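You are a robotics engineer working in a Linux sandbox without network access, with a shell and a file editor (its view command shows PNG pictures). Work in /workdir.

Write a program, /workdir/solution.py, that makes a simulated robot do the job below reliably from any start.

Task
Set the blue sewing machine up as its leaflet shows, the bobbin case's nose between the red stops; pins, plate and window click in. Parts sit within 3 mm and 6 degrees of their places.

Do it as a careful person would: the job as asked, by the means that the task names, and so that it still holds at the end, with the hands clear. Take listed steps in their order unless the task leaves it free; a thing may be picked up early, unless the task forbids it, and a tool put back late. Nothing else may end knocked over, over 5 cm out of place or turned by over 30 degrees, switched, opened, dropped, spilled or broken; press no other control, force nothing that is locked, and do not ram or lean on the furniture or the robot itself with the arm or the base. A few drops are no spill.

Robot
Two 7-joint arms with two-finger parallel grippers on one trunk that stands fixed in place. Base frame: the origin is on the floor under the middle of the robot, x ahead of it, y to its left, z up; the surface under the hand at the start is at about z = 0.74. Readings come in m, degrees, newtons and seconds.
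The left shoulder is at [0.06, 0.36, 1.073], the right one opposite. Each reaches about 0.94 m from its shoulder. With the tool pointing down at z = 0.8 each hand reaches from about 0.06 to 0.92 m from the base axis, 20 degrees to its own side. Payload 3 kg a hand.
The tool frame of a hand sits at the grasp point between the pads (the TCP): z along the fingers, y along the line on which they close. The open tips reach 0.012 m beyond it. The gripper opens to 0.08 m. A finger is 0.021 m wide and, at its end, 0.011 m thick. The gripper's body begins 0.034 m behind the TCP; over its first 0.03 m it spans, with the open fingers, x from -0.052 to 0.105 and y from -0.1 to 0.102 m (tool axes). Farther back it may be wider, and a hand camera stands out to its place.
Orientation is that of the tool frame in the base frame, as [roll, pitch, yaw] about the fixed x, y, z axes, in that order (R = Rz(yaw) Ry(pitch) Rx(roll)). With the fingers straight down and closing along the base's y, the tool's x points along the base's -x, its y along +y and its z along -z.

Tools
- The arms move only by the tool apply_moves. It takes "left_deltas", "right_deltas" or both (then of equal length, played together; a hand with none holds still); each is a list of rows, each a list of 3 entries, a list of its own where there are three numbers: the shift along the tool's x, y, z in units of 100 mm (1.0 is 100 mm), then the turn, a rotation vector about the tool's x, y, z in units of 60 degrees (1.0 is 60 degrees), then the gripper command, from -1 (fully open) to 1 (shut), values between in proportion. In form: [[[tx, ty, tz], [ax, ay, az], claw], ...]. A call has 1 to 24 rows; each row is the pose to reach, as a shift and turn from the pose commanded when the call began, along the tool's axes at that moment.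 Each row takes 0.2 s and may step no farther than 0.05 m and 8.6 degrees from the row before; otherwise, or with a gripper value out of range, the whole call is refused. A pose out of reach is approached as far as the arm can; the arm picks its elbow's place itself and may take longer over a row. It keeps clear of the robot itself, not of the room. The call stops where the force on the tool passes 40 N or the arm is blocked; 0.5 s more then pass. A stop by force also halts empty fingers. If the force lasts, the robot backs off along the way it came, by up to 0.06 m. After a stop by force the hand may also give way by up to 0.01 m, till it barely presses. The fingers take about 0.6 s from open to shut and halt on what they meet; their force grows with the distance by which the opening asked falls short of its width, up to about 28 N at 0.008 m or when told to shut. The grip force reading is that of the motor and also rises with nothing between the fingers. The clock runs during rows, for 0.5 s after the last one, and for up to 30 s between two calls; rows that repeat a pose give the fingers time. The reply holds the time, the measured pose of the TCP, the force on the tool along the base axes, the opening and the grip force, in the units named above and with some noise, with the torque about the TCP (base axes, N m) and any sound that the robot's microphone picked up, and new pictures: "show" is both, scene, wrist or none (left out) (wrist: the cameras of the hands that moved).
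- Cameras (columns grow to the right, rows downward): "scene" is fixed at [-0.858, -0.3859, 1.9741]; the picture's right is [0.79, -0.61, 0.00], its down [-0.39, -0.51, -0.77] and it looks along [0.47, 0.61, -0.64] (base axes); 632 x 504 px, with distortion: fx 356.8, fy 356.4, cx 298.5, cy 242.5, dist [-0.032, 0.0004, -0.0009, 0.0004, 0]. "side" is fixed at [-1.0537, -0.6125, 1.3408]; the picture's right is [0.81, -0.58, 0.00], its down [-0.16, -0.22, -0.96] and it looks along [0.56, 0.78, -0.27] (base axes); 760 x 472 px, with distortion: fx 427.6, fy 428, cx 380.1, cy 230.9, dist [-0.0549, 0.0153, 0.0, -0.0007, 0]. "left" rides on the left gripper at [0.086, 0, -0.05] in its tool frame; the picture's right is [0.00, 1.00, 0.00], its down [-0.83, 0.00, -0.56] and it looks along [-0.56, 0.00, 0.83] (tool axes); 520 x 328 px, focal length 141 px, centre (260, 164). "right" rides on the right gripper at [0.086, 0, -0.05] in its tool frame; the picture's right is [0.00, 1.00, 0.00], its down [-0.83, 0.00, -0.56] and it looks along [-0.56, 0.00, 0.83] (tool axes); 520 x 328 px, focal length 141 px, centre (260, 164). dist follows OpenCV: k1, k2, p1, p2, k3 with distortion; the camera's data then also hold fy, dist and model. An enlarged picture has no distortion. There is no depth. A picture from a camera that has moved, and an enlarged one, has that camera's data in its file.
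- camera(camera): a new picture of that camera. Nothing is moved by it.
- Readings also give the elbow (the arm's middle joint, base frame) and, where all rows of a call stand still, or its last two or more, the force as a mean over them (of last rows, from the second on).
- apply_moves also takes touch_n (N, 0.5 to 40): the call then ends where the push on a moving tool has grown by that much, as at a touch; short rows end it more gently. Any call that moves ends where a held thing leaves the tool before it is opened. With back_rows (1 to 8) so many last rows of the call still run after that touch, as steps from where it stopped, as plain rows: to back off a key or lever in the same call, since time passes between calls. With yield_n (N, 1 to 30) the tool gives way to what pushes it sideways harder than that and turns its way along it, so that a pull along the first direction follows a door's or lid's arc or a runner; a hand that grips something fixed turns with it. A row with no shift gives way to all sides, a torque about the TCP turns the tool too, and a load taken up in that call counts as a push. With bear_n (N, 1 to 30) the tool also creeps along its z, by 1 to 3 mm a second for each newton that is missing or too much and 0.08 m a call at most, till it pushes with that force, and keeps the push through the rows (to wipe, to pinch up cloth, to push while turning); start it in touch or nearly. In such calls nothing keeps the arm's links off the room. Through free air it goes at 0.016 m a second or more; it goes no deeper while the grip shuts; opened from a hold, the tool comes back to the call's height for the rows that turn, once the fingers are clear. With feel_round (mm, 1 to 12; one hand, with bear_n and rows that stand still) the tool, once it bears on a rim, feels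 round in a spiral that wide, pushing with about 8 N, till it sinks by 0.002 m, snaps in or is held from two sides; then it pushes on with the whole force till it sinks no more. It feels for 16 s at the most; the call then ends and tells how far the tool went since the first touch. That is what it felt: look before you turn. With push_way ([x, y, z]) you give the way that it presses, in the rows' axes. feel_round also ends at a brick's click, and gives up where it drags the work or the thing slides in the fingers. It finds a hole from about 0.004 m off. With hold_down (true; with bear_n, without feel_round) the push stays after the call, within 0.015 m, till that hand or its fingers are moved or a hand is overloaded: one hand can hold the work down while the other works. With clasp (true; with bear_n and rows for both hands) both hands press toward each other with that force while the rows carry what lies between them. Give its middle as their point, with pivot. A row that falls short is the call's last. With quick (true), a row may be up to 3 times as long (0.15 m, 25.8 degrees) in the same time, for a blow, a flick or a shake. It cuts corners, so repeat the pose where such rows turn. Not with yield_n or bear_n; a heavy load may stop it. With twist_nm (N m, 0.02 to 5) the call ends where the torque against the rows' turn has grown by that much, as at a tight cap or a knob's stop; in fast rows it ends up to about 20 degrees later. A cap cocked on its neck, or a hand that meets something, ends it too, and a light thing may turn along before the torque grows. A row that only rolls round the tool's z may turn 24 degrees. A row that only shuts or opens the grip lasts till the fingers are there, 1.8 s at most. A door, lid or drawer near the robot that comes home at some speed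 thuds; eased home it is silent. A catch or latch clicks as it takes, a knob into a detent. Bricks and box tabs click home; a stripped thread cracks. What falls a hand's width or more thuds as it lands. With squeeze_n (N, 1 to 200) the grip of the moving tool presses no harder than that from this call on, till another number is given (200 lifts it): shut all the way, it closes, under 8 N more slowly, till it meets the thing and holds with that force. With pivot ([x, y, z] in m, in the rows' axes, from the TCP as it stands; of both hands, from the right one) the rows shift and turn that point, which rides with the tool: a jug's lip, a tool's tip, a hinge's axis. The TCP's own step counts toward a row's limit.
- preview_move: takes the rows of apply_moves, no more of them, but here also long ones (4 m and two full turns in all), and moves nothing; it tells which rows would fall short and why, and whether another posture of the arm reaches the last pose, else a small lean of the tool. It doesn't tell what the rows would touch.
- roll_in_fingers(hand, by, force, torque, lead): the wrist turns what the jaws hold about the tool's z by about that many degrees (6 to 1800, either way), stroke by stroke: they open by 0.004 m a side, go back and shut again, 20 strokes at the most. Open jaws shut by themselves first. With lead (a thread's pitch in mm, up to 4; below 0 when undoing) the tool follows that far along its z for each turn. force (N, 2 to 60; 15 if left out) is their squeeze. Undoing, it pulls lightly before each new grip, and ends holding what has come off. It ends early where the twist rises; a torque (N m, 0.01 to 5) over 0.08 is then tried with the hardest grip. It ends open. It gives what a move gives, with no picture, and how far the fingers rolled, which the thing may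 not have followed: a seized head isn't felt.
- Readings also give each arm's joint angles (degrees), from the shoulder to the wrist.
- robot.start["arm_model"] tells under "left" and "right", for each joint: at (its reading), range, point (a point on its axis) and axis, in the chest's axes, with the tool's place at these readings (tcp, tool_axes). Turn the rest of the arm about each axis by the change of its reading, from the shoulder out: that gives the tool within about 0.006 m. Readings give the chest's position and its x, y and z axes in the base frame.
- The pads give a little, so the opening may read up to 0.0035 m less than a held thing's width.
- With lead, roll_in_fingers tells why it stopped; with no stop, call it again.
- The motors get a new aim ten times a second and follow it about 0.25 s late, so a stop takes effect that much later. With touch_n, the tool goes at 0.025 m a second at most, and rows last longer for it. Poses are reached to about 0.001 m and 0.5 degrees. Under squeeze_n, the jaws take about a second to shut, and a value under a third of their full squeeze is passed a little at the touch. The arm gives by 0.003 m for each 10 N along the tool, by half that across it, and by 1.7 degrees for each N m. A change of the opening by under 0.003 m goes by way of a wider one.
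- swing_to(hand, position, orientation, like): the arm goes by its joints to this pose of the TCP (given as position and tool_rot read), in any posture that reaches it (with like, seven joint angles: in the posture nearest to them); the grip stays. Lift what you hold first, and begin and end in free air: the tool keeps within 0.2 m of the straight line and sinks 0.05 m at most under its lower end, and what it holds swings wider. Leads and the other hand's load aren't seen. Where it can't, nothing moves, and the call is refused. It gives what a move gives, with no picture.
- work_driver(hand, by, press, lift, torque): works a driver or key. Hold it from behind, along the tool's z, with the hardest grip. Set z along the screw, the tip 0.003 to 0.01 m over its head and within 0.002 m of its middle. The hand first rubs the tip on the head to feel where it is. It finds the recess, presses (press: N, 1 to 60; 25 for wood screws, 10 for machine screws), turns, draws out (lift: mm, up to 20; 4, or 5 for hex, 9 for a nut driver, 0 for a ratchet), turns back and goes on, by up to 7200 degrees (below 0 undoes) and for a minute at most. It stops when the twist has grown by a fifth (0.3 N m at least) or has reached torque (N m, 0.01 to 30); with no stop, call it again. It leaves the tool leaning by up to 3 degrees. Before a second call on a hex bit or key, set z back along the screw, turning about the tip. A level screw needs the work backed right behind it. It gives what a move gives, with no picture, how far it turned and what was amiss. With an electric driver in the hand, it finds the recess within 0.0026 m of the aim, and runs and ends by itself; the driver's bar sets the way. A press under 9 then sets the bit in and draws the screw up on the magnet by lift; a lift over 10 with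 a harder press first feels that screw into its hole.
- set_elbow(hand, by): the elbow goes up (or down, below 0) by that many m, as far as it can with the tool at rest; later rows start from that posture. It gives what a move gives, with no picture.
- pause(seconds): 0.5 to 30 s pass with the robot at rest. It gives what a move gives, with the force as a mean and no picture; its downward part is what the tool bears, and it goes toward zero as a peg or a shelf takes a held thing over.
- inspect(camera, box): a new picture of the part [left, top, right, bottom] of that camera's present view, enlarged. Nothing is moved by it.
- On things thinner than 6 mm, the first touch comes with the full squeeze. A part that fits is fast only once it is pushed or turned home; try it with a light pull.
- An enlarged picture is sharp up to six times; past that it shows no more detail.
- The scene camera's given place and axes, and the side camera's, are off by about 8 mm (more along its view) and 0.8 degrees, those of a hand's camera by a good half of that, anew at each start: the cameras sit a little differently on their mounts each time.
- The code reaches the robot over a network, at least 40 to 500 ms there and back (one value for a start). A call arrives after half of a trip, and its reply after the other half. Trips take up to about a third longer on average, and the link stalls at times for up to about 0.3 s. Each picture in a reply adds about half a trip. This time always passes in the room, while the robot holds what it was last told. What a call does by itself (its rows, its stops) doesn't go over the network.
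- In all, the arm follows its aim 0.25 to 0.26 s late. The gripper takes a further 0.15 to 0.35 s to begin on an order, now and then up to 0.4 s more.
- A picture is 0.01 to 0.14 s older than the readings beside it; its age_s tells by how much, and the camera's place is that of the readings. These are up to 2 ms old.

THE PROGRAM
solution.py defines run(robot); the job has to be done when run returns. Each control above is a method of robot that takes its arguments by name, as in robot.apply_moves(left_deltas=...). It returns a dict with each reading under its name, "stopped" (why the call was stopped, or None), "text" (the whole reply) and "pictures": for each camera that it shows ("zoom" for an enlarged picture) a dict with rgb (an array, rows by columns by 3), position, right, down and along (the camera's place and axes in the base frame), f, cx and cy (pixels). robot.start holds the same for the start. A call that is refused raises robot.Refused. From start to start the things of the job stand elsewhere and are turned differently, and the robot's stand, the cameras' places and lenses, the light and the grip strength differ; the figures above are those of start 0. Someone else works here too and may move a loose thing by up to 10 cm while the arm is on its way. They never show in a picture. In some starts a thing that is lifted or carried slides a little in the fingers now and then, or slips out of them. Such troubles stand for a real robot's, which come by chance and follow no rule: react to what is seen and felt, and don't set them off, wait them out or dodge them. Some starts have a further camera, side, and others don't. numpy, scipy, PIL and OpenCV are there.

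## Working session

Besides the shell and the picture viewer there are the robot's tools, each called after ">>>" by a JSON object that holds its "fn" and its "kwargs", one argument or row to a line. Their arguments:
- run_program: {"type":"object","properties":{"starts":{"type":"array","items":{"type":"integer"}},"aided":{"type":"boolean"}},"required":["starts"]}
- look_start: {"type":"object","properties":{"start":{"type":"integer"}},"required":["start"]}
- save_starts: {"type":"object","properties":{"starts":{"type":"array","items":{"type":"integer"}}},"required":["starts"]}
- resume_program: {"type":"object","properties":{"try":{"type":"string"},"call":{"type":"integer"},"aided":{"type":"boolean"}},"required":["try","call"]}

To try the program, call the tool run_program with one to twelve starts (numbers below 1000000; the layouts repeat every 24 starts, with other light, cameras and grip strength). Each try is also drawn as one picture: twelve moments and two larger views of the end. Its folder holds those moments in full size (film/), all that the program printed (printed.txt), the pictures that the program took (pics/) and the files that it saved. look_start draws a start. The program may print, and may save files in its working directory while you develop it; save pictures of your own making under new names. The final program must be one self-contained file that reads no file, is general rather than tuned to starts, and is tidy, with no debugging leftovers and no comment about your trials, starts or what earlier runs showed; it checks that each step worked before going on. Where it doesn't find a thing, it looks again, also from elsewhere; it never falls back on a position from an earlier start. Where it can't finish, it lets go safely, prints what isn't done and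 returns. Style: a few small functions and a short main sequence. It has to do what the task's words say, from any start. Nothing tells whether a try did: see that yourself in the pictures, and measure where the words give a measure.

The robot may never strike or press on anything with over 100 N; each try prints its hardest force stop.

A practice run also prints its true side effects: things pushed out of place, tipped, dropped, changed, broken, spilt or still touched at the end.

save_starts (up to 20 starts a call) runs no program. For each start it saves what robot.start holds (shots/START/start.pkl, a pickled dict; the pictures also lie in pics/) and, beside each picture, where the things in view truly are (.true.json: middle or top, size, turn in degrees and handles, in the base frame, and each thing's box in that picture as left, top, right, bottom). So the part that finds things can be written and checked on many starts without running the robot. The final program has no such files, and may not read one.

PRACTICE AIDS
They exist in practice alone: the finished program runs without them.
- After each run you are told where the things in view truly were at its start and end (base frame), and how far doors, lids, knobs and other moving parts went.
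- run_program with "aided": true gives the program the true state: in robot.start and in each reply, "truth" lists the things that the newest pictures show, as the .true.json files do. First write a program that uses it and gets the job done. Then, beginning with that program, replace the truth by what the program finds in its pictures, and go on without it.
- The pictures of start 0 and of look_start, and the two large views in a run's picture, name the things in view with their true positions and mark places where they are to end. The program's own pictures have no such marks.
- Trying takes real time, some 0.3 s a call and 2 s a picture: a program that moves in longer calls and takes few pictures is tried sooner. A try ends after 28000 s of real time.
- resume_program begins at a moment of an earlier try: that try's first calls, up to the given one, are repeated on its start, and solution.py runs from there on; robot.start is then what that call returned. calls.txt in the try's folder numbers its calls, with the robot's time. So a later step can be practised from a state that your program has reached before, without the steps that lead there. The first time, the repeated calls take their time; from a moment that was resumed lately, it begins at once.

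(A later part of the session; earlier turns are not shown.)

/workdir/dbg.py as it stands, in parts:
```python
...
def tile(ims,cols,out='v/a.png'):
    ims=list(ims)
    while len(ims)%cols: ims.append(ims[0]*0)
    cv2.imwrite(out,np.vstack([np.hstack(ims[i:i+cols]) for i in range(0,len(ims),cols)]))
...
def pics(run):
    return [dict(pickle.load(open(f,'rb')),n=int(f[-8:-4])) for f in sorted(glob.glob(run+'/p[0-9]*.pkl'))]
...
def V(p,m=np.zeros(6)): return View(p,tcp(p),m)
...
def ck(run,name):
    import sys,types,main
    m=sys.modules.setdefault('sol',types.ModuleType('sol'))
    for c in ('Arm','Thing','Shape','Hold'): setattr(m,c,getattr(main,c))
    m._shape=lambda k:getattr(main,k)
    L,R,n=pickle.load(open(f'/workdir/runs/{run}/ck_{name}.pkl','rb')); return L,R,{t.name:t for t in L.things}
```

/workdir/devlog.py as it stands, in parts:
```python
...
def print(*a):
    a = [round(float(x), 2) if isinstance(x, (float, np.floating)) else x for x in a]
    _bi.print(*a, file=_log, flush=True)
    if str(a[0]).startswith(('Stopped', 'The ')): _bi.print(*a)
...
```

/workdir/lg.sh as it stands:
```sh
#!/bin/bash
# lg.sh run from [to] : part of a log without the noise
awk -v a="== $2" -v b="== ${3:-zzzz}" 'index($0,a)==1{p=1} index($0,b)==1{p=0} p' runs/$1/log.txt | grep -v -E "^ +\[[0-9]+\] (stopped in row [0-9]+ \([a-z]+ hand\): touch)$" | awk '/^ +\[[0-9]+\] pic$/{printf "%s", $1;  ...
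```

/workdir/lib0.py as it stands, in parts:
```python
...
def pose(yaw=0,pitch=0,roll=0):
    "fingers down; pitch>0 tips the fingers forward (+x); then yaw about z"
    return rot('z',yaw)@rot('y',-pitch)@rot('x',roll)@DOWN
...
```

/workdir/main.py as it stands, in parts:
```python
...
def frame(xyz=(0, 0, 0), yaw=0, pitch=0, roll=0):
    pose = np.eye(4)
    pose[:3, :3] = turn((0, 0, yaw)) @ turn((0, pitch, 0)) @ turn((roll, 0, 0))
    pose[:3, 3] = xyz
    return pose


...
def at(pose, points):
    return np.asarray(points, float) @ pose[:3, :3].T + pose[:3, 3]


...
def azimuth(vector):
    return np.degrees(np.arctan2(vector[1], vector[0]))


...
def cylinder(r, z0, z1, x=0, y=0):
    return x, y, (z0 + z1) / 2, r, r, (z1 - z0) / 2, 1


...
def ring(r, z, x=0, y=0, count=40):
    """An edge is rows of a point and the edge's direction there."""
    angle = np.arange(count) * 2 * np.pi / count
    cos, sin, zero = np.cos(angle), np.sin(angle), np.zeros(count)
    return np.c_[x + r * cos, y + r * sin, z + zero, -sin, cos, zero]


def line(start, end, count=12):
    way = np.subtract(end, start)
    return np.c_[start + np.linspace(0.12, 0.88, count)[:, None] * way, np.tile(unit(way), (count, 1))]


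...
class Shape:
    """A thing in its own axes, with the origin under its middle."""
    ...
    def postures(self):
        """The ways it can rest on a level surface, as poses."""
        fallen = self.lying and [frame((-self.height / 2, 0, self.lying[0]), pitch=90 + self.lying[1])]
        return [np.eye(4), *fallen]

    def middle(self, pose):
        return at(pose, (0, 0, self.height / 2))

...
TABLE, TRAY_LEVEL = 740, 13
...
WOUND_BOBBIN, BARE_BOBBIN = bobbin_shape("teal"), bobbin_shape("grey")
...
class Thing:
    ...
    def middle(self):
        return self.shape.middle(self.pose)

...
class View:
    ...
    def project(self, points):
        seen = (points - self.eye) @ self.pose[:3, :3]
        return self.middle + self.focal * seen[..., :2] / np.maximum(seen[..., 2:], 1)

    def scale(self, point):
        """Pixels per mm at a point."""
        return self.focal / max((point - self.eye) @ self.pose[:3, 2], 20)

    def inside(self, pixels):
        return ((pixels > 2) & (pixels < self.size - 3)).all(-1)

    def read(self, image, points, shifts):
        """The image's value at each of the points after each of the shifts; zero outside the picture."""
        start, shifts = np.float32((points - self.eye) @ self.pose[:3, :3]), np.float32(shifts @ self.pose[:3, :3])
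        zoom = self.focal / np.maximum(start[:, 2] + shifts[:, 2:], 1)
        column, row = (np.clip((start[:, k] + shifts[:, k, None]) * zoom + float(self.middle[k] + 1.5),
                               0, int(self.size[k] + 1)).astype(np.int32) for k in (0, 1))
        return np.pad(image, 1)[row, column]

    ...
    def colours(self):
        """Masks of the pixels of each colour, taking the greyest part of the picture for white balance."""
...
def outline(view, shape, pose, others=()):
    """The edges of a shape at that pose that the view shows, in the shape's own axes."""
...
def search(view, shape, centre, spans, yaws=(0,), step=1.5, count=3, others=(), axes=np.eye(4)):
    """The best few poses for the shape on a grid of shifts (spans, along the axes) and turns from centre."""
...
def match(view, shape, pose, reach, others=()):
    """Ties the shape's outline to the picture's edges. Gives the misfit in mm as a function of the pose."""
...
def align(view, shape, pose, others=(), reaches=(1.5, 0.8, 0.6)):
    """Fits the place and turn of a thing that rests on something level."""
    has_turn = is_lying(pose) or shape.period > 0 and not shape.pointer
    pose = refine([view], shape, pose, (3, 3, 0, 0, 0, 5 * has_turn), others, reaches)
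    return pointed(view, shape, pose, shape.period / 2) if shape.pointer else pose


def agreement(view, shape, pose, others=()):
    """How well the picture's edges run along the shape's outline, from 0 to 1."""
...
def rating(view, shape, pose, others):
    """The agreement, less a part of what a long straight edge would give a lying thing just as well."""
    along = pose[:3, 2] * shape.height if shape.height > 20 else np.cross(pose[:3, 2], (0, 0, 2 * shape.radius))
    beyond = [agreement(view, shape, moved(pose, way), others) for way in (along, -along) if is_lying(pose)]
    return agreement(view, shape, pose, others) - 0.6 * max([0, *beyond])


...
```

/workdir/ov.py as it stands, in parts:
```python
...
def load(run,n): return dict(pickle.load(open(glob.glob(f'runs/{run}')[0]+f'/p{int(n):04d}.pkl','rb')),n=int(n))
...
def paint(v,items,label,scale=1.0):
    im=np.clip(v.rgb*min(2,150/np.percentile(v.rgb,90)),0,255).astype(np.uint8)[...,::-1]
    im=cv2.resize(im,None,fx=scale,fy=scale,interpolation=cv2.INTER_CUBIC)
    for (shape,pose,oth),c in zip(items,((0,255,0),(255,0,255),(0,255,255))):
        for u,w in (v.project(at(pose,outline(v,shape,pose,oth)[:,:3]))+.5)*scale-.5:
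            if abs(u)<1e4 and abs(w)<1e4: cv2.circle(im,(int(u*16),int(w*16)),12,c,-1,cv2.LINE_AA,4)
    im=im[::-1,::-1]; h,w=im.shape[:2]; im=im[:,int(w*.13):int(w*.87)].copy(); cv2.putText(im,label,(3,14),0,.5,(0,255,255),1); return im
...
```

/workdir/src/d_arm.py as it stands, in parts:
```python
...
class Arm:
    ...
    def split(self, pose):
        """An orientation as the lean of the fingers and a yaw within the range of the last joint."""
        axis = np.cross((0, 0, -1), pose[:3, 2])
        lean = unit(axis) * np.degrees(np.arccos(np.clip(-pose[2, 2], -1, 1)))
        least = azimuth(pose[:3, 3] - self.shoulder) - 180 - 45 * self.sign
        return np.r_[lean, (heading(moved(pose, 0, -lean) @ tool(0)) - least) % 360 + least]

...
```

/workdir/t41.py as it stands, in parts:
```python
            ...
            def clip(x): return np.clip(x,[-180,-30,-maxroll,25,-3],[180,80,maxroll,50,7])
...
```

>>> {"fn": "run_program", "kwargs": {
  "starts": [145,150,158,146]
}}

```text
start 145: the program ran to its end; ended at 1140 s after 587 calls; force stops 0; side effects: none; picture: runs/060_start145/film.png
truly, at the start (base frame, m): rotary hook middle [0.535, -0.05, 0.746], turned -23.0 degrees; bobbin case middle [0.6, 0.031, 0.746], turned -67.0 degrees; wound bobbin middle [0.553, 0.161, 0.746], turned -88.0 degrees; bare bobbin middle [0.573, 0.209, 0.746], turned -14.0 degrees; flat-bed attachment middle [0.787, 0.21, 0.766], turned -87.0 degrees; spool felt middle [0.693, 0.119, 0.755], turned -91.0 degrees; spool felt middle [0.692, 0.049, 0.755], turned -91.0 degrees; sewing cone middle [0.554, 0.288, 0.788], turned 160.0 degrees; thread spool middle [0.831, -0.129, 0.768], turned 31.0 degrees; spool holder middle [0.52, 0.104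, 0.746], turned 60.0 degrees; hook plate middle [0.696, 0.254, 0.755], turned -91.0 degrees; bobbin window middle [0.694, 0.174, 0.758], turned -91.0 degrees; spool pin middle [0.772, 0.046, 0.793], turned -87.0 degrees; spool pin middle [0.775, -0.009, 0.793], turned -87.0 degrees; blue sewing machine stitch dial middle [0.665, -0.412, 0.875], turned to 0.0 degrees (shut 0.0, open 240.0); blue sewing machine handwheel middle [0.708, -0.474, 0.925], turned to 0.0 degrees (shut 0.0, open 360.0)
truly, at the end (base frame, m): rotary hook middle [0.639, -0.195, 0.793], turned -23.0 degrees; bobbin case middle [0.644, -0.195, 0.797], turned -89.0 degrees; wound bobbin middle [0.639, -0.195, 0.8], turned -111.0 degrees; bare bobbin middle [0.697, -0.428, 0.989], turned 75.0 degrees; flat-bed attachment middle [0.585, -0.225, 0.786], turned -90.0 degrees; spool felt middle [0.71, -0.36, 0.982], turned 90.0 degrees; spool felt middle [0.71, -0.28, 0.982], turned -121.0 degrees; sewing cone middle [0.711, -0.28, 1.032], turned 22.0 degrees; thread spool middle [0.71, -0.36, 1.012], turned 158.0 degrees; spool holder middle [0.709, -0.36, 1.046], turned -22.0 degrees; hook plate middle [0.64, -0.195, 0.81], turned -90.0 degrees; bobbin window middle [0.64, -0.195, 0.815], turned -90.0 degrees; spool pin middle [0.71, -0.36, 1.01], turned 74.0 degrees; spool pin middle [0.71, -0.28, 1.009], turned 29.0 degrees; blue sewing machine handwheel middle [0.708, -0.474, 0.925], turned to 0.0 degrees (shut 0.0, open 360.0); blue sewing machine stitch dial middle [0.665, -0.412, 0.875], turned to 0.0 degrees (shut 0.0, open 240.0)
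truly, parts that move: blue sewing machine stitch dial turns from 0 (shut) to 240 (open) degrees: 0 at the start, 0 to 0 on the way, 0 at the end; blue sewing machine handwheel turns from 0 (shut) to 360 (open) degrees: 0 at the start, 0 to 0 on the way, 0 at the end

start 150: the program ran to its end; ended at 1139 s after 558 calls; force stops 0; side effects: none; picture: runs/060_start150/film.png
truly, at the start (base frame, m): rotary hook middle [0.678, 0.138, 0.746], turned 24.0 degrees; bobbin case middle [0.648, 0.215, 0.746], turned -49.0 degrees; wound bobbin middle [0.623, 0.148, 0.746], turned -103.0 degrees; bare bobbin middle [0.605, 0.349, 0.746], turned -150.0 degrees; flat-bed attachment middle [0.905, 0.338, 0.766], turned -73.0 degrees; spool felt middle [0.778, 0.231, 0.755], turned -98.0 degrees; spool felt middle [0.768, 0.161, 0.755], turned -98.0 degrees; sewing cone middle [0.666, 0.432, 0.788], turned 137.0 degrees; thread spool middle [0.697, 0.058, 0.768], turned 110.0 degrees; spool holder middle [0.638, 0.053, 0.746], turned 178.0 degrees; hook plate middle [0.798, 0.364, 0.755], turned -98.0 degrees; bobbin window middle [0.786, 0.285, 0.758], turned -98.0 degrees; spool pin middle [0.894, 0.191, 0.793], turned -100.0 degrees; spool pin middle [0.884, 0.137, 0.793], turned -100.0 degrees; blue sewing machine stitch dial middle [0.765, -0.262, 0.875], turned to 0.0 degrees (shut 0.0, open 240.0); blue sewing machine handwheel middle [0.808, -0.324, 0.925], turned to 0.0 degrees (shut 0.0, open 360.0)
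truly, at the end (base frame, m): rotary hook middle [0.739, -0.044, 0.793], turned 88.0 degrees; bobbin case middle [0.744, -0.045, 0.797], turned -92.0 degrees; wound bobbin middle [0.739, -0.045, 0.8], turned -110.0 degrees; bare bobbin middle [0.797, -0.278, 0.989], turned -90.0 degrees; flat-bed attachment middle [0.685, -0.074, 0.786], turned -90.0 degrees; spool felt middle [0.811, -0.13, 0.982], turned -143.0 degrees; spool felt middle [0.81, -0.21, 0.982], turned -107.0 degrees; sewing cone middle [0.809, -0.131, 1.032], turned 145.0 degrees; thread spool middle [0.809, -0.21, 1.012], turned 159.0 degrees; spool holder middle [0.809, -0.211, 1.046], turned -117.0 degrees; hook plate middle [0.74, -0.045, 0.81], turned -90.0 degrees; bobbin window middle [0.74, -0.045, 0.815], turned -90.0 degrees; spool pin middle [0.809, -0.21, 1.01], turned 91.0 degrees; spool pin middle [0.81, -0.13, 1.009], turned 105.0 degrees; blue sewing machine handwheel middle [0.808, -0.324, 0.925], turned to 0.0 degrees (shut 0.0, open 360.0); blue sewing machine stitch dial middle [0.765, -0.262, 0.875], turned to 0.0 degrees (shut 0.0, open 240.0)
truly, parts that move: blue sewing machine stitch dial turns from 0 (shut) to 240 (open) degrees: 0 at the start, 0 to 0 on the way, 0 at the end; blue sewing machine handwheel turns from 0 (shut) to 360 (open) degrees: 0 at the start, 0 to 0 on the way, 0 at the end

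start 158: the program ran to its end; ended at 1132 s after 556 calls; force stops 0; side effects: none; picture: runs/060_start158/film.png
truly, at the start (base frame, m): rotary hook middle [0.737, -0.026, 0.746], turned -128.0 degrees; bobbin case middle [0.635, 0.047, 0.746], turned -93.0 degrees; wound bobbin middle [0.564, 0.065, 0.746], turned -81.0 degrees; bare bobbin middle [0.68, 0.254, 0.746], turned 4.0 degrees; flat-bed attachment middle [0.857, 0.265, 0.766], turned -80.0 degrees; spool felt middle [0.751, 0.138, 0.755], turned -92.0 degrees; spool felt middle [0.748, 0.069, 0.755], turned -92.0 degrees; sewing cone middle [0.649, 0.343, 0.788], turned 11.0 degrees; thread spool middle [0.848, 0.135, 0.768], turned 87.0 degrees; spool holder middle [0.579, 0.135, 0.746], turned -27.0 degrees; hook plate middle [0.757, 0.273, 0.755], turned -92.0 degrees; bobbin window middle [0.753, 0.193, 0.758], turned -92.0 degrees; spool pin middle [0.895, 0.022, 0.793], turned -102.0 degrees; spool pin middle [0.883, -0.031, 0.793], turned -102.0 degrees; blue sewing machine stitch dial middle [0.715, -0.362, 0.875], turned to 0.0 degrees (shut 0.0, open 240.0); blue sewing machine handwheel middle [0.758, -0.424, 0.925], turned to 0.0 degrees (shut 0.0, open 360.0)
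truly, at the end (base frame, m): rotary hook middle [0.689, -0.145, 0.793], turned -60.0 degrees; bobbin case middle [0.695, -0.145, 0.797], turned -91.0 degrees; wound bobbin middle [0.69, -0.145, 0.8], turned -54.0 degrees; bare bobbin middle [0.551, 0.14, 0.749], turned -9.0 degrees; flat-bed attachment middle [0.635, -0.176, 0.786], turned 90.0 degrees; spool felt middle [0.76, -0.23, 0.983], turned 150.0 degrees; spool felt middle [0.76, -0.309, 0.982], turned 133.0 degrees; sewing cone middle [0.761, -0.231, 1.032], turned 42.0 degrees; thread spool middle [0.76, -0.31, 1.012], turned 87.0 degrees; spool holder middle [0.579, 0.135, 0.746], turned -27.0 degrees; hook plate middle [0.69, -0.145, 0.81], turned -90.0 degrees; bobbin window middle [0.69, -0.145, 0.815], turned -91.0 degrees; spool pin middle [0.76, -0.31, 1.009], turned 75.0 degrees; spool pin middle [0.76, -0.23, 1.01], turned 116.0 degrees; blue sewing machine handwheel middle [0.758, -0.424, 0.925], turned to -0.0 degrees (shut 0.0, open 360.0); blue sewing machine stitch dial middle [0.715, -0.362, 0.875], turned to 0.0 degrees (shut 0.0, open 240.0)
truly, parts that move: blue sewing machine stitch dial turns from 0 (shut) to 240 (open) degrees: 0 at the start, 0 to 0 on the way, 0 at the end; blue sewing machine handwheel turns from 0 (shut) to 360 (open) degrees: 0 at the start, 0 to 0 on the way, -0 at the end
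Stopped: the bare bobbin was not found. Not fitted: bare bobbin, spool holder.

start 146: the program ran to its end; ended at 1111 s after 533 calls; force stops 0; side effects: none; picture: runs/060_start146/film.png
truly, at the start (base frame, m): rotary hook middle [0.701, 0.024, 0.746], turned -75.0 degrees; bobbin case middle [0.557, 0.128, 0.746], turned -54.0 degrees; wound bobbin middle [0.54, 0.19, 0.746], turned -123.0 degrees; bare bobbin middle [0.528, 0.259, 0.746], turned -19.0 degrees; flat-bed attachment middle [0.813, 0.357, 0.766], turned 57.0 degrees; spool felt middle [0.696, 0.197, 0.755], turned -91.0 degrees; spool felt middle [0.696, 0.127, 0.755], turned -91.0 degrees; sewing cone middle [0.561, 0.398, 0.788], turned -168.0 degrees; thread spool middle [0.514, -0.009, 0.768], turned 167.0 degrees; spool holder middle [0.621, 0.031, 0.746], turned 32.0 degrees; hook plate middle [0.698, 0.332, 0.755], turned -91.0 degrees; bobbin window middle [0.697, 0.252, 0.758], turned -91.0 degrees; spool pin middle [0.833, 0.081, 0.793], turned -105.0 degrees; spool pin middle [0.819, 0.028, 0.793], turned -105.0 degrees; blue sewing machine stitch dial middle [0.665, -0.312, 0.875], turned to 0.0 degrees (shut 0.0, open 240.0); blue sewing machine middle [0.658, -0.2, 0.869], turned -90.0 degrees
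truly, at the end (base frame, m): rotary hook middle [0.639, -0.095, 0.793], turned 0.0 degrees; bobbin case middle [0.644, -0.095, 0.797], turned -90.0 degrees; wound bobbin middle [0.639, -0.095, 0.8], turned -157.0 degrees; bare bobbin middle [0.697, -0.328, 0.989], turned 86.0 degrees; flat-bed attachment middle [0.585, -0.125, 0.786], turned 90.0 degrees; spool felt middle [0.709, -0.18, 0.982], turned -135.0 degrees; spool felt middle [0.71, -0.26, 0.982], turned 134.0 degrees; sewing cone middle [0.711, -0.181, 1.032], turned -108.0 degrees; thread spool middle [0.711, -0.26, 1.012], turned -88.0 degrees; spool holder middle [0.711, -0.261, 1.047], turned -161.0 degrees; hook plate middle [0.64, -0.095, 0.81], turned -90.0 degrees; bobbin window middle [0.64, -0.095, 0.815], turned 90.0 degrees; spool pin middle [0.71, -0.26, 1.01], turned 91.0 degrees; spool pin middle [0.71, -0.18, 1.01], turned 136.0 degrees; blue sewing machine handwheel middle [0.708, -0.374, 0.925], turned to -0.0 degrees (shut 0.0, open 360.0); blue sewing machine stitch dial middle [0.665, -0.312, 0.875], turned to 0.0 degrees (shut 0.0, open 240.0)
truly, parts that move: blue sewing machine stitch dial turns from 0 (shut) to 240 (open) degrees: 0 at the start, 0 to 0 on the way, 0 at the end; blue sewing machine handwheel turns from 0 (shut) to 360 (open) degrees: 0 at the start, 0 to 0 on the way, -0 at the end
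```

```bash
cd /workdir && W=200 ./lg.sh 060_start158 "bare bobbin" end | head -60; grep -h -E "Trying|swing.* 0\.5|leant" runs/060*/log.txt | cut -c1-150
```

```text
== bare bobbin: call 463, clock 913, cpu 83
  right way (225, -45, (0, 0, 0)) 6.4 (270, -45, (0, 0, 0)) 10.8
[467]  measure bare bobbin [-0.86 -0.47  0.  ] 0.0 0.86
  width 19.1
   [475] heard: thud / stopped in row 22 (right hand): the held thing left the tool
Trying again: the bare bobbin slipped out of the fingers.
  swing right 1 [-112.7, 24.2, 114.1, 117.0, -22.7, 74.5, 10.0]
[483]spot bare bobbin
[486]spot bare bobbin
[489]spot bare bobbin
[494]spot bare bobbin 0.42[-79. 161.  28.]L
[497]spot bare bobbin
[502]spot bare bobbin
[507]spot bare bobbin
[510]spot bare bobbin
[513]spot bare bobbin
[518]spot bare bobbin
[521]spot bare bobbin
[524]spot bare bobbin
[529]spot bare bobbin
[532]spot bare bobbin
[535]spot bare bobbin 0.58[ 45. -88. 254.]L 0.54[ 45. -88. 250.]L
[538]  measure bare bobbin 9 9 9 9 0.62
[541]spot bare bobbin
[546]spot bare bobbin
[551]spot bare bobbin
[554]spot bare bobbin
Stopped: the bare bobbin was not found. Not fitted: bare bobbin, spool holder.
Trying again: the plate slipped out of the fingers.
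Trying again: the fingers missed the plate.
Trying again: the spool holder slipped out of the fingers.
Trying again: the fingers missed the hook.
Trying again: the bare bobbin slipped out of the fingers.
```

```bash
cd /workdir && cat > t82.py <<'E'
import sys
from dbg import *
run=sys.argv[1]; P=np.array(eval(sys.argv[2]),float); n0=int(sys.argv[3]); r=float(sys.argv[4]) if len(sys.argv)>4 else 45
ims=[]
for p in pics('runs/'+run):
    if p['n']<n0 or 'mount' not in p: continue
    v=V(p,p['mount']); px=v.project(P)
    if v.inside(px) and (P-v.eye)@v.pose[:3,2]>0:
        h=r*v.scale(P); im=np.clip(p['rgb'],0,255).astype(np.uint8)[...,::-1]
        im=cv2.getRectSubPix(im,(int(2*h),int(2*h)),tuple(map(float,px))); im=cv2.resize(im,(300,300),interpolation=cv2.INTER_CUBIC)[::-1,::-1].copy()
        cv2.putText(im,f"{p['n']} {p['cam']} {v.scale(P):.1f}",(3,14),0,.5,(0,255,255),1); ims.append(im)
print(len(ims)); tile(ims[:10],min(5,len(ims)))
E
python3 t82.py 060_start158 "(551,140,749)" 476
```

```text
4
```

View /workdir/v/a.png

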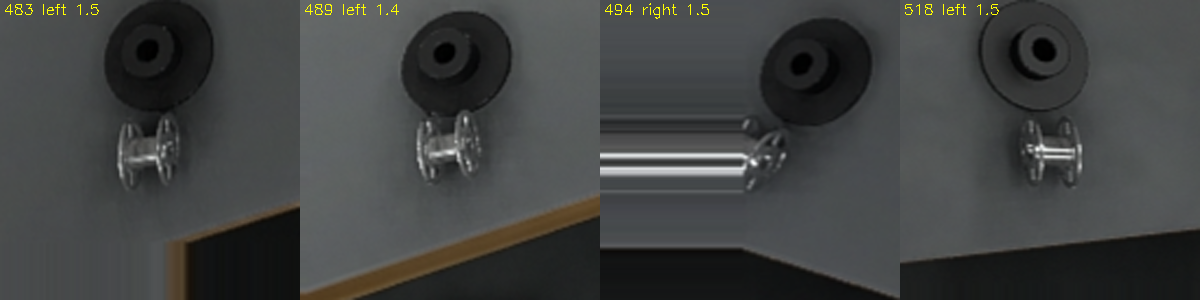

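```bash
cd /workdir && cat > t83.py <<'E'
from dbg import *
from ov import load, paint
import main
L,R,T=ck('060_start158','end')
old=BARE_BOBBIN
new=Shape([cylinder(10.2, 0, 1), cylinder(10.2, 10.7, 11.7), cylinder(4.5, 0, 11.7)], old.edges+[ring(10.15,1.0),ring(10.15,10.7)][:0], old.colours, [(4.5,1,4.5,10.7)], lying=(10.2,0,'grey'))
ims=[]
for n in (483,489,518):
    p=load('060_start158',n); v=V(p,p['mount'])
    for sh in (old,new):
        c=frame((551,140,TABLE))@sh.postures[1]
        ax=line((0,0,0),(0,0,11.7),8)[:,:3]
        ps=search(v,replace(sh,lying=(10.2,0,'grey')),c,(8,8,0),np.arange(0,360,5),0.7,3)
        for q in ps[:2]:
            q=align(v,sh,q); print(n,sh is new,sh.middle(q),round(azimuth(q[:3,2])),round(agreement(v,sh,q),2),round(rating(v,sh,q,()),2), {k:m[tuple(v.project(at(q,ax)).round().astype(int).T[::-1])].mean() for k,m in v.colours.items() if k in('grey','light','streak')})
        q=align(v,sh,ps[0])
        im=paint(v,[(sh,q,())],'',1); px=v.project(sh.middle(q)); 
        im=np.clip(p['rgb'],0,255).astype(np.uint8)[...,::-1]; k=8; h=24
        im=cv2.resize(cv2.getRectSubPix(im,(2*h+1,2*h+1),tuple(map(float,px))),None,fx=k,fy=k,interpolation=cv2.INTER_CUBIC)
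        for u,w in (v.project(at(q,outline(v,sh,q)[:,:3]))-px+h+.5)*k: cv2.circle(im,(int(u),int(w)),1,(0,255,0),-1)
        ims.append(im)
tile(ims[::2]+ims[1::2],3)
E
python3 t83.py
```

```text
483 False [551.01 139.87 750.2 ] 79 0.53 0.45 {'grey': np.float64(1.0), 'light': np.float64(1.0), 'streak': np.float64(1.0)}
483 False [557.61 142.63 750.2 ] -25 0.37 0.37 {'grey': np.float64(1.0), 'light': np.float64(0.25), 'streak': np.float64(0.375)}
483 True [550.86 139.94 750.2 ] 79 0.44 0.32 {'grey': np.float64(1.0), 'light': np.float64(1.0), 'streak': np.float64(1.0)}
483 True [557.53 142.46 750.2 ] -25 0.36 0.36 {'grey': np.float64(1.0), 'light': np.float64(0.25), 'streak': np.float64(0.375)}
489 False [553.02 139.56 750.2 ] 76 0.49 0.32 {'grey': np.float64(1.0), 'light': np.float64(1.0), 'streak': np.float64(1.0)}
489 False [551.65 139.37 750.2 ] 86 0.4 0.34 {'grey': np.float64(1.0), 'light': np.float64(1.0), 'streak': np.float64(1.0)}
489 True [551.1  139.39 750.2 ] 88 0.42 0.42 {'grey': np.float64(1.0), 'light': np.float64(1.0), 'streak': np.float64(1.0)}
489 True [546.84 140.3  750.2 ] 89 0.3 0.23 {'grey': np.float64(1.0), 'light': np.float64(0.375), 'streak': np.float64(0.625)}
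518 False [547.07 143.28 750.2 ] 175 0.44 0.4 {'grey': np.float64(1.0), 'light': np.float64(0.625), 'streak': np.float64(0.625)}
518 False [547.37 145.34 750.2 ] 177 0.37 0.37 {'grey': np.float64(1.0), 'light': np.float64(1.0), 'streak': np.float64(1.0)}
518 True [547.51 148.43 750.2 ] 178 0.41 0.41 {'grey': np.float64(1.0), 'light': np.float64(0.25), 'streak': np.float64(0.5)}
518 True [547.09 142.86 750.2 ] 175 0.39 0.36 {'grey': np.float64(1.0), 'light': np.float64(0.625), 'streak': np.float64(0.625)}
```

View /workdir/v/a.png

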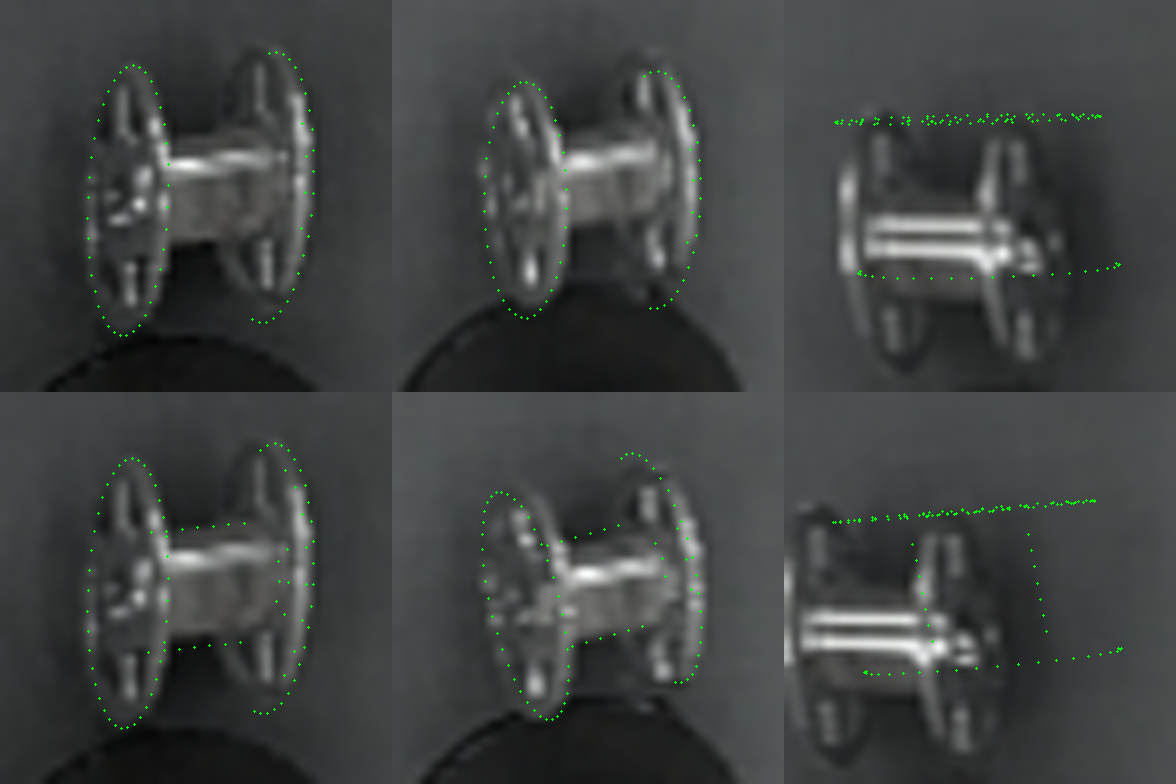

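```bash
cd /workdir && cat t74.py; python3 t74.py | tail -50 | cut -c1-200; cat drop.py dr.sh; grep -h -E "spot (bare|wound) bobbin.*L" runs/05*/log.txt | head -20
```

```text
import re,glob
for d in sorted(glob.glob('runs/0[45]*')):
    try: t=open(d+'/log.txt').read()
    except: continue
    if 'DROP' in t: continue
    parts=re.split(r'^== ',t,flags=re.M)[1:]
    if not parts: continue
    n=0;o=''
    for part in parts:
        L=part.split('\n'); name=L[0].split(':')[0]
        for i,l in enumerate(L):
            if 'left the tool' in l:
                prev=[x.split()[0] for x in L[1:i] if x.startswith('  ') and not x.startswith('   ')]
                nxt=[x for x in L[i:] if x.startswith('spot')][:1]
                o+=f"\n     {name}: after {prev[-1] if prev else ''} {'THUD' if 'thud' in l else ''} row {re.search(r'row (.+?) ',l)[1]} -> {nxt[0][5:50] if nxt else ''} {'STOP '+[x for x in L if x.startswith('Stopped')][0][9:50] if any(x.startswith('Stopped') for x in L) else 'ok'}"
    print(d[5:],len(parts),o)
040_start33 4 
040_start35 15 
     hook: after width  row 3 -> hook 0.91 (array([552., 337., 740.]), np.Fals ok
     right felt: after width THUD row 14 -> right felt 0.97 (array([583.,   9., 740.]), n ok
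040_start37 15 
040_start38 9 
040_start47 7 
042_start32 2 
045_start54 5 
045_start60 1 
045_start62 10 
045_start66 1 
046_start54 16 
     attachment: after width  row 3 -> attachment 0.82[159. 492.  26.] 0.50[165. 480 ok
046_start60 1 
046_start62 10 
     plate: after width  row 3 -> plate 0.97[-72. 242.   2.] ok
046_start66 1 
047_start28 10 
     left pin: after width THUD row 13 -> left pin 0.63[-41. 366.   4.]L 0.48[-51. 162. STOP the left pin could not be fitted. Not fit
047_start60 8 
047_start62 15 
047_start66 15 
048_start60 2 
050_start25 5 
050_start41 5 
050_start45 5 
050_start64 2 
050_start71 5 
050_start84 3 
051_start0 1 
052_start0 1 
053_start108 14 
053_start49 17 
     spool holder: after width  row 7 -> spool holder 0.91[-124.  369.    6.] 0.54[-12 ok
053_start88 1 
054_start86 17 
054_start88 1 
054_start93 10 
054_start95 1 
055_start112 14 
     window: after held  row 5 ->  ok
     spool: after width  row 8 -> spool 0.59[ 62. 216.  14.]L STOP the spool could not be fitted. Not fitted
055_start117 17 
055_start119 14 
     spool: after width THUD row 20 -> spool STOP the spool was not found. Not fitted: spoo
058_start100 4 
058_start113 17 
058_start114 9 
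058_start132 13 
import os, random
_R = random.Random(int(1e4 * abs(np.sum(np.array([0.1])))))
TODO, SEEN = [], {}
_go = Arm.go
def _drop_go(self, *waypoints, step=35, **kw):
    if self.held and self.held.name in TODO and _R.random() < (0.25 if len(waypoints) == 1 else 0.65):
        t = self.held; TODO.remove(t.name)
        poses = self.between([self.pose, *waypoints], step); poses += poses[-1:] * 5
        n = _R.randrange(0, len(poses) - 5)
        if n > 18: self.play(poses[:n - 18]); poses, n = poses[n - 18:], 18
        rows = self.rows(poses[:n + 5])
        for r in rows[self.side + '_deltas'][n:]: r[2] = float(np.clip(1 - (self.width + 5) / 40, -1, 1))
        self.note(self.robot.apply_moves(**rows, show='none')); self.held = None
        self.robot.pause(seconds=1); self.set_opening(0); SEEN.clear()
        print('DROP', t.name, at(inv(self.things[0].pose), t.pose[:3, 3]).round())
        self.robot.camera(camera='scene')
        raise Trouble(f"the {t.name} slipped out of the fingers")
    _go(self, *waypoints, step=step, **kw)
Arm.go = _drop_go
_getattr = Spy.__getattr__
def _ga(s, name):
    f = _getattr(s, name)
    def call(**kw):
        rep = f(**kw)
        if rep.get('pictures'):
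            for x in rep.get('truth') or []: SEEN[x['name'], x.get('id', round(x['centre'][0], 2) if 'felt' in x['name'] or x['name'] == 'spool pin' else 0)] = x
        return rep
    return call
Spy.__getattr__ = _ga
KEY = {'hook': 'rotary', 'plate': 'hook plate', 'spool': 'thread spool', 'holder': 'holder', 'pin': 'spool pin'}
_find_again = find_again
def find_again(arm, thing):
    try: _find_again(arm, thing)
    finally:
        M = inv(arm.things[0].pose); last = thing.name.split()[-1]; key = thing.name if last == 'bobbin' else KEY.get(last, last)
        print('FOUND', thing.name, None if thing.pose is None else (at(M, thing.middle).round().tolist(), round(np.degrees(np.arccos(np.clip(thing.pose[2, 2], -1, 1))))),
              'TRUE', [(at(M, 1000 * np.array(x['centre'])).round().tolist(), x.get('tilt')) for (n, _), x in SEEN.items() if key in n and 'block' not in n])
_carry2 = carry_out
def carry_out(arm, part, step, seat):
    _R.seed(int(arm.robot.start['left_position'][0] * 1e4) + len(part.name) * 977 + SEED + sum(map(ord, part.name)))
    TODO[:] = [part.name] * WHICH.get(part.name.split()[-1], 0)
    try: _carry2(arm, part, step, seat)
    except Trouble as trouble:
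        print('Stopped:', trouble)
        if part.pose is None: part.pose = raised(seat, -2000)
        for a in (arm, arm.other):
            try: withdraw(a)
            except Trouble as trouble: print('Stopped:', trouble); raise
SEED, WHICH = 2, dict(pin=2, felt=1, spool=1, cone=1)
#!/bin/bash
for d in runs/$1*; do echo "-- $d"; grep -E "^(DROP|FOUND|Stopped|Trying|Traceback|  drag|  put down|== )" $d/log.txt | grep -v slipped | sed -E 's/^== (.*): call.*/\n[\1]/; s/Trying again: /!/; s/\.0//g; s/np.float64//g; s/FOUND [a-z ]+/F/; s/ the (left |right |wound |bare |bobbin |spool )?[a-z]+\.$//; s/  put down.*/PUT/; s/  drag (.)[a-z]+ (\[[^]]*\]).*/DRAG\1\2/; s/^DROP [a-z ]+/DROP/; s/, \(\[[-0-9]+, [-0-9]+, (2[0-9][0-9]|53)\], 0\)//g; s/, /,/g; s/ +/ /g; s/neither hand can get at/noget/; s/TRUE /T/' | awk '/^$/{printf "\n"; next} {printf "%s ", $0}' | grep -E "DROP|!" | cut -c1-${W:-900}; done
spot wound bobbin 0.82[-127.  396.    6.] 0.47[ 24. 447.  28.]L
spot bare bobbin 0.77[-75. 472.   6.] 0.47[ 29. 496.  28.]L
spot bare bobbin 0.74[-45. 206.   6.] 0.45[-19. 152.  82.]L 0.40[-30. 152.  82.]L
spot bare bobbin 0.64[-51. 400.   6.] 0.41[-120.  370.   10.]L
spot bare bobbin 0.72[-52. 400.   6.] 0.45[ 14. 529.  24.] 0.44[-125.  369.   10.]L
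spot bare bobbin 0.54[-79. 543.  10.]L 0.42[-121.  483.    6.]
spot bare bobbin 0.51[-75. 543.  10.]L 0.47[-113.  485.   10.]L
spot bare bobbin 0.44[ 89. -55.  82.]L 0.40[ 90. -67.  82.]L
spot bare bobbin 0.47[ 89. -54.  82.]L
spot bare bobbin 0.43[ 89. -58.  82.]L
spot bare bobbin 0.42[ 89. -56.  82.]L
```

```bash
cd /workdir && grep -l -E "spot (bare|wound) bobbin 0.5.*L" runs/*/log.txt; for f in $(grep -l -E "spot bare bobbin 0.54\[-79" runs/*/log.txt); do d=$(basename $(dirname $f)); W=200 ./lg.sh $d "bare bobbin" "spool holder" | head -50; done; grep -H -E "^(FOUND|DROP) (bare|wound)" runs/*/log.txt | cut -c1-200
```

```text
runs/057_start5/log.txt
runs/060_start158/log.txt
== bare bobbin: call 803, clock 1792, cpu 479
Trying again: neither hand can get at the bare bobbin.
[806]spot bare bobbin
[809]spot bare bobbin
[812]spot bare bobbin 0.54[-79. 543.  10.]L 0.42[-121.  483.    6.]
[815]  measure bare bobbin 9 9 9 9 0.62
[818]spot bare bobbin 0.51[-75. 543.  10.]L 0.47[-113.  485.   10.]L
[821]spot bare bobbin
[824]spot bare bobbin
[827]spot bare bobbin
[832]spot bare bobbin
[835]spot bare bobbin
[840]spot bare bobbin
[845]spot bare bobbin
[848]spot bare bobbin
[851]spot bare bobbin
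[854]spot bare bobbin
[857]spot bare bobbin
[860]spot bare bobbin
[863]spot bare bobbin
[866]spot bare bobbin
[869]spot bare bobbin
FOUND bare bobbin None TRUE [([-68.0, 526.0, 6.0], 0)]
Stopped: the bare bobbin was not found
runs/044_start21/log.txt:FOUND wound bobbin ([-22.0, 105.0, 60.0], 0) TRUE [([-19.0, 104.0, 57.0], 0)]
runs/044_start21/log.txt:FOUND wound bobbin ([-22.0, 105.0, 60.0], 0) TRUE [([-19.0, 104.0, 57.0], 0)]
runs/044_start21/log.txt:FOUND wound bobbin ([-23.0, 107.0, 60.0], 0) TRUE [([-19.0, 106.0, 57.0], 0)]
runs/044_start21/log.txt:FOUND wound bobbin ([-22.0, 107.0, 60.0], 0) TRUE [([-19.0, 106.0, 57.0], 0)]
runs/044_start21/log.txt:FOUND wound bobbin ([-21.0, 112.0, 60.0], 0) TRUE [([-17.0, 111.0, 57.0], 0)]
runs/044_start21/log.txt:DROP bare bobbin [-104.   -8.  134.]
runs/044_start21/log.txt:FOUND bare bobbin None TRUE [([-481.0, 126.0, -734.0], 0)]
runs/044_start6/log.txt:DROP wound bobbin [-32. 115.  85.]
runs/044_start6/log.txt:FOUND wound bobbin ([-18.0, 104.0, 60.0], 0) TRUE [([-85.0, 200.0, 9.0], 90)]
runs/044_start6/log.txt:FOUND wound bobbin ([-18.0, 104.0, 60.0], 0) TRUE [([-85.0, 200.0, 9.0], 90)]
runs/044_start6/log.txt:FOUND wound bobbin ([-18.0, 104.0, 60.0], 0) TRUE [([-85.0, 200.0, 9.0], 90)]
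runs/044_start6/log.txt:FOUND wound bobbin ([-18.0, 104.0, 60.0], 0) TRUE [([-85.0, 200.0, 9.0], 90)]
runs/044_start6/log.txt:FOUND wound bobbin ([-18.0, 104.0, 60.0], 0) TRUE [([-85.0, 200.0, 9.0], 90)]
runs/044_start6/log.txt:FOUND bare bobbin ([-69.0, 210.0, 6.0], 0) TRUE [([-69.0, 210.0, 6.0], 0)]
runs/056_start2/log.txt:FOUND bare bobbin ([-76.0, 473.0, 6.0], 0) TRUE [([-75.0, 473.0, 6.0], 0)]
runs/056_start2/log.txt:DROP bare bobbin [-75. 473.  41.]
runs/056_start2/log.txt:FOUND bare bobbin ([-75.0, 472.0, 6.0], 0) TRUE [([-75.0, 472.0, 6.0], 0)]
runs/056_start2/log.txt:FOUND bare bobbin ([-45.0, 206.0, 6.0], 0) TRUE [([-45.0, 206.0, 6.0], 0)]
runs/056_start3/log.txt:FOUND bare bobbin ([-50.0, 400.0, 6.0], 0) TRUE [([-51.0, 400.0, 6.0], 0)]
runs/056_start3/log.txt:FOUND bare bobbin ([-50.0, 401.0, 6.0], 0) TRUE [([-51.0, 400.0, 6.0], 0)]
runs/056_start3/log.txt:FOUND bare bobbin ([-50.0, 400.0, 6.0], 0) TRUE [([-51.0, 400.0, 6.0], 0)]
runs/056_start3/log.txt:FOUND bare bobbin ([-51.0, 400.0, 6.0], 0) TRUE [([-51.0, 400.0, 6.0], 0)]
runs/056_start3/log.txt:FOUND bare bobbin ([-50.0, 400.0, 6.0], 0) TRUE [([-51.0, 400.0, 6.0], 0)]
runs/057_start5/log.txt:FOUND bare bobbin None TRUE [([-68.0, 526.0, 6.0], 0)]
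runs/057_start7/log.txt:FOUND bare bobbin ([-7.0, -63.0, 78.0], 0) TRUE [([-7.0, -63.0, 78.0], 0)]
runs/057_start7/log.txt:FOUND bare bobbin ([-7.0, -63.0, 78.0], 0) TRUE [([-7.0, -63.0, 78.0], 0)]
runs/057_start7/log.txt:FOUND bare bobbin ([-7.0, -63.0, 78.0], 0) TRUE [([-7.0, -63.0, 78.0], 0)]
runs/057_start7/log.txt:FOUND bare bobbin ([-7.0, -63.0, 78.0], 0) TRUE [([-7.0, -63.0, 78.0], 0)]
runs/057_start7/log.txt:FOUND bare bobbin ([-7.0, -63.0, 78.0], 0) TRUE [([-7.0, -63.0, 78.0], 0)]
runs/057_start7/log.txt:FOUND bare bobbin ([-7.0, -63.0, 78.0], 0) TRUE [([-7.0, -63.0, 78.0], 0)]
runs/057_start7/log.txt:FOUND bare bobbin ([-7.0, -63.0, 78.0], 0) TRUE [([-7.0, -63.0, 78.0], 0)]
```

```bash
cd /workdir && python3 - <<'E'
import re,glob,collections
D=collections.defaultdict(list)
for d in sorted(glob.glob('runs/0[45]*')):
    try: L=open(d+'/log.txt').read().split('\n')
    except: continue
    for i,l in enumerate(L):
        if l.startswith('DROP'):
            name=re.match(r'DROP ([a-z ]+) \[',l)[1]; z=float(re.findall(r'-?\d+',l)[-1])
            f=next((x for x in L[i:] if x.startswith('FOUND')),'')
            t=f.split('TRUE')[-1]; tl=re.findall(r'\[(-?\d+)\.0, (-?\d+)\.0, (-?\d+)\.0\], (\w+)',t)
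            D[name.replace('left ','').replace('right ','')].append(f"{z:.0f}->"+'|'.join(f"z{c},t{e}" for a,b,c,e in tl)+('' if 'None' not in f.split('TRUE')[0] else '?'))
for k,v in D.items(): print(k,' '.join(v))
E
```

```text
bobbin case 87->z12,t90
plate 53->z15,t0 94->z23,t180
window 53->z18,t0 89->z5,t0
pin 163->z53,t0|z69,t0 189->z4,t91|z69,t0 160->z11,t82|z53,t0 45->z11,t82|z53,t0 74->z9,t93|z53,t0? 262->z9,t93|z4,t91 92->z53,t0|z53,t0? 78->z53,t0|z9,t90 109->z14,t86|z53,t0? 109->z14,t86|z4,t91 262->z4,t91|z53,t0 47->z4,t91|z53,t0 107->z53,t0|z47,t0 40->z53,t0|z47,t0 260->z243,t92|z269,t0 287->z243,t92|z269,t1 262->z76,t91|z53,t0 46->z4,t91|z53,t0
spool 41->z28,t0 222->z-727,t90? 338->z100,t0 41->z28,t0 40->z28,t0 41->z28,t0 41->z28,t0
cone 226->z16,t94 25->z48,t0 25->z48,t0 38->z48,t0 24->z48,t0 39->z22,t101 335->z292,t2 40->z48,t0
bare bobbin 134->z-734,t0? 41->z6,t0
wound bobbin 85->z9,t90
felt 54->z15,t0|z2,t0 254->z17,t173|z15,t0 288->z59,t163|z242,t0? 27->z2,t0|z15,t0 55->z12,t12|z11,t157 90->z242,t0|z5,t172 25->z2,t0|z15,t0 253->z242,t0|z2,t0 25->z2,t0|z15,t0 53->z242,t0|z15,t0 303->z242,t0|z15,t0 52->z242,t0|z15,t0
spool holder 39->z6,t0 212->z6,t0 39->z6,t0
```

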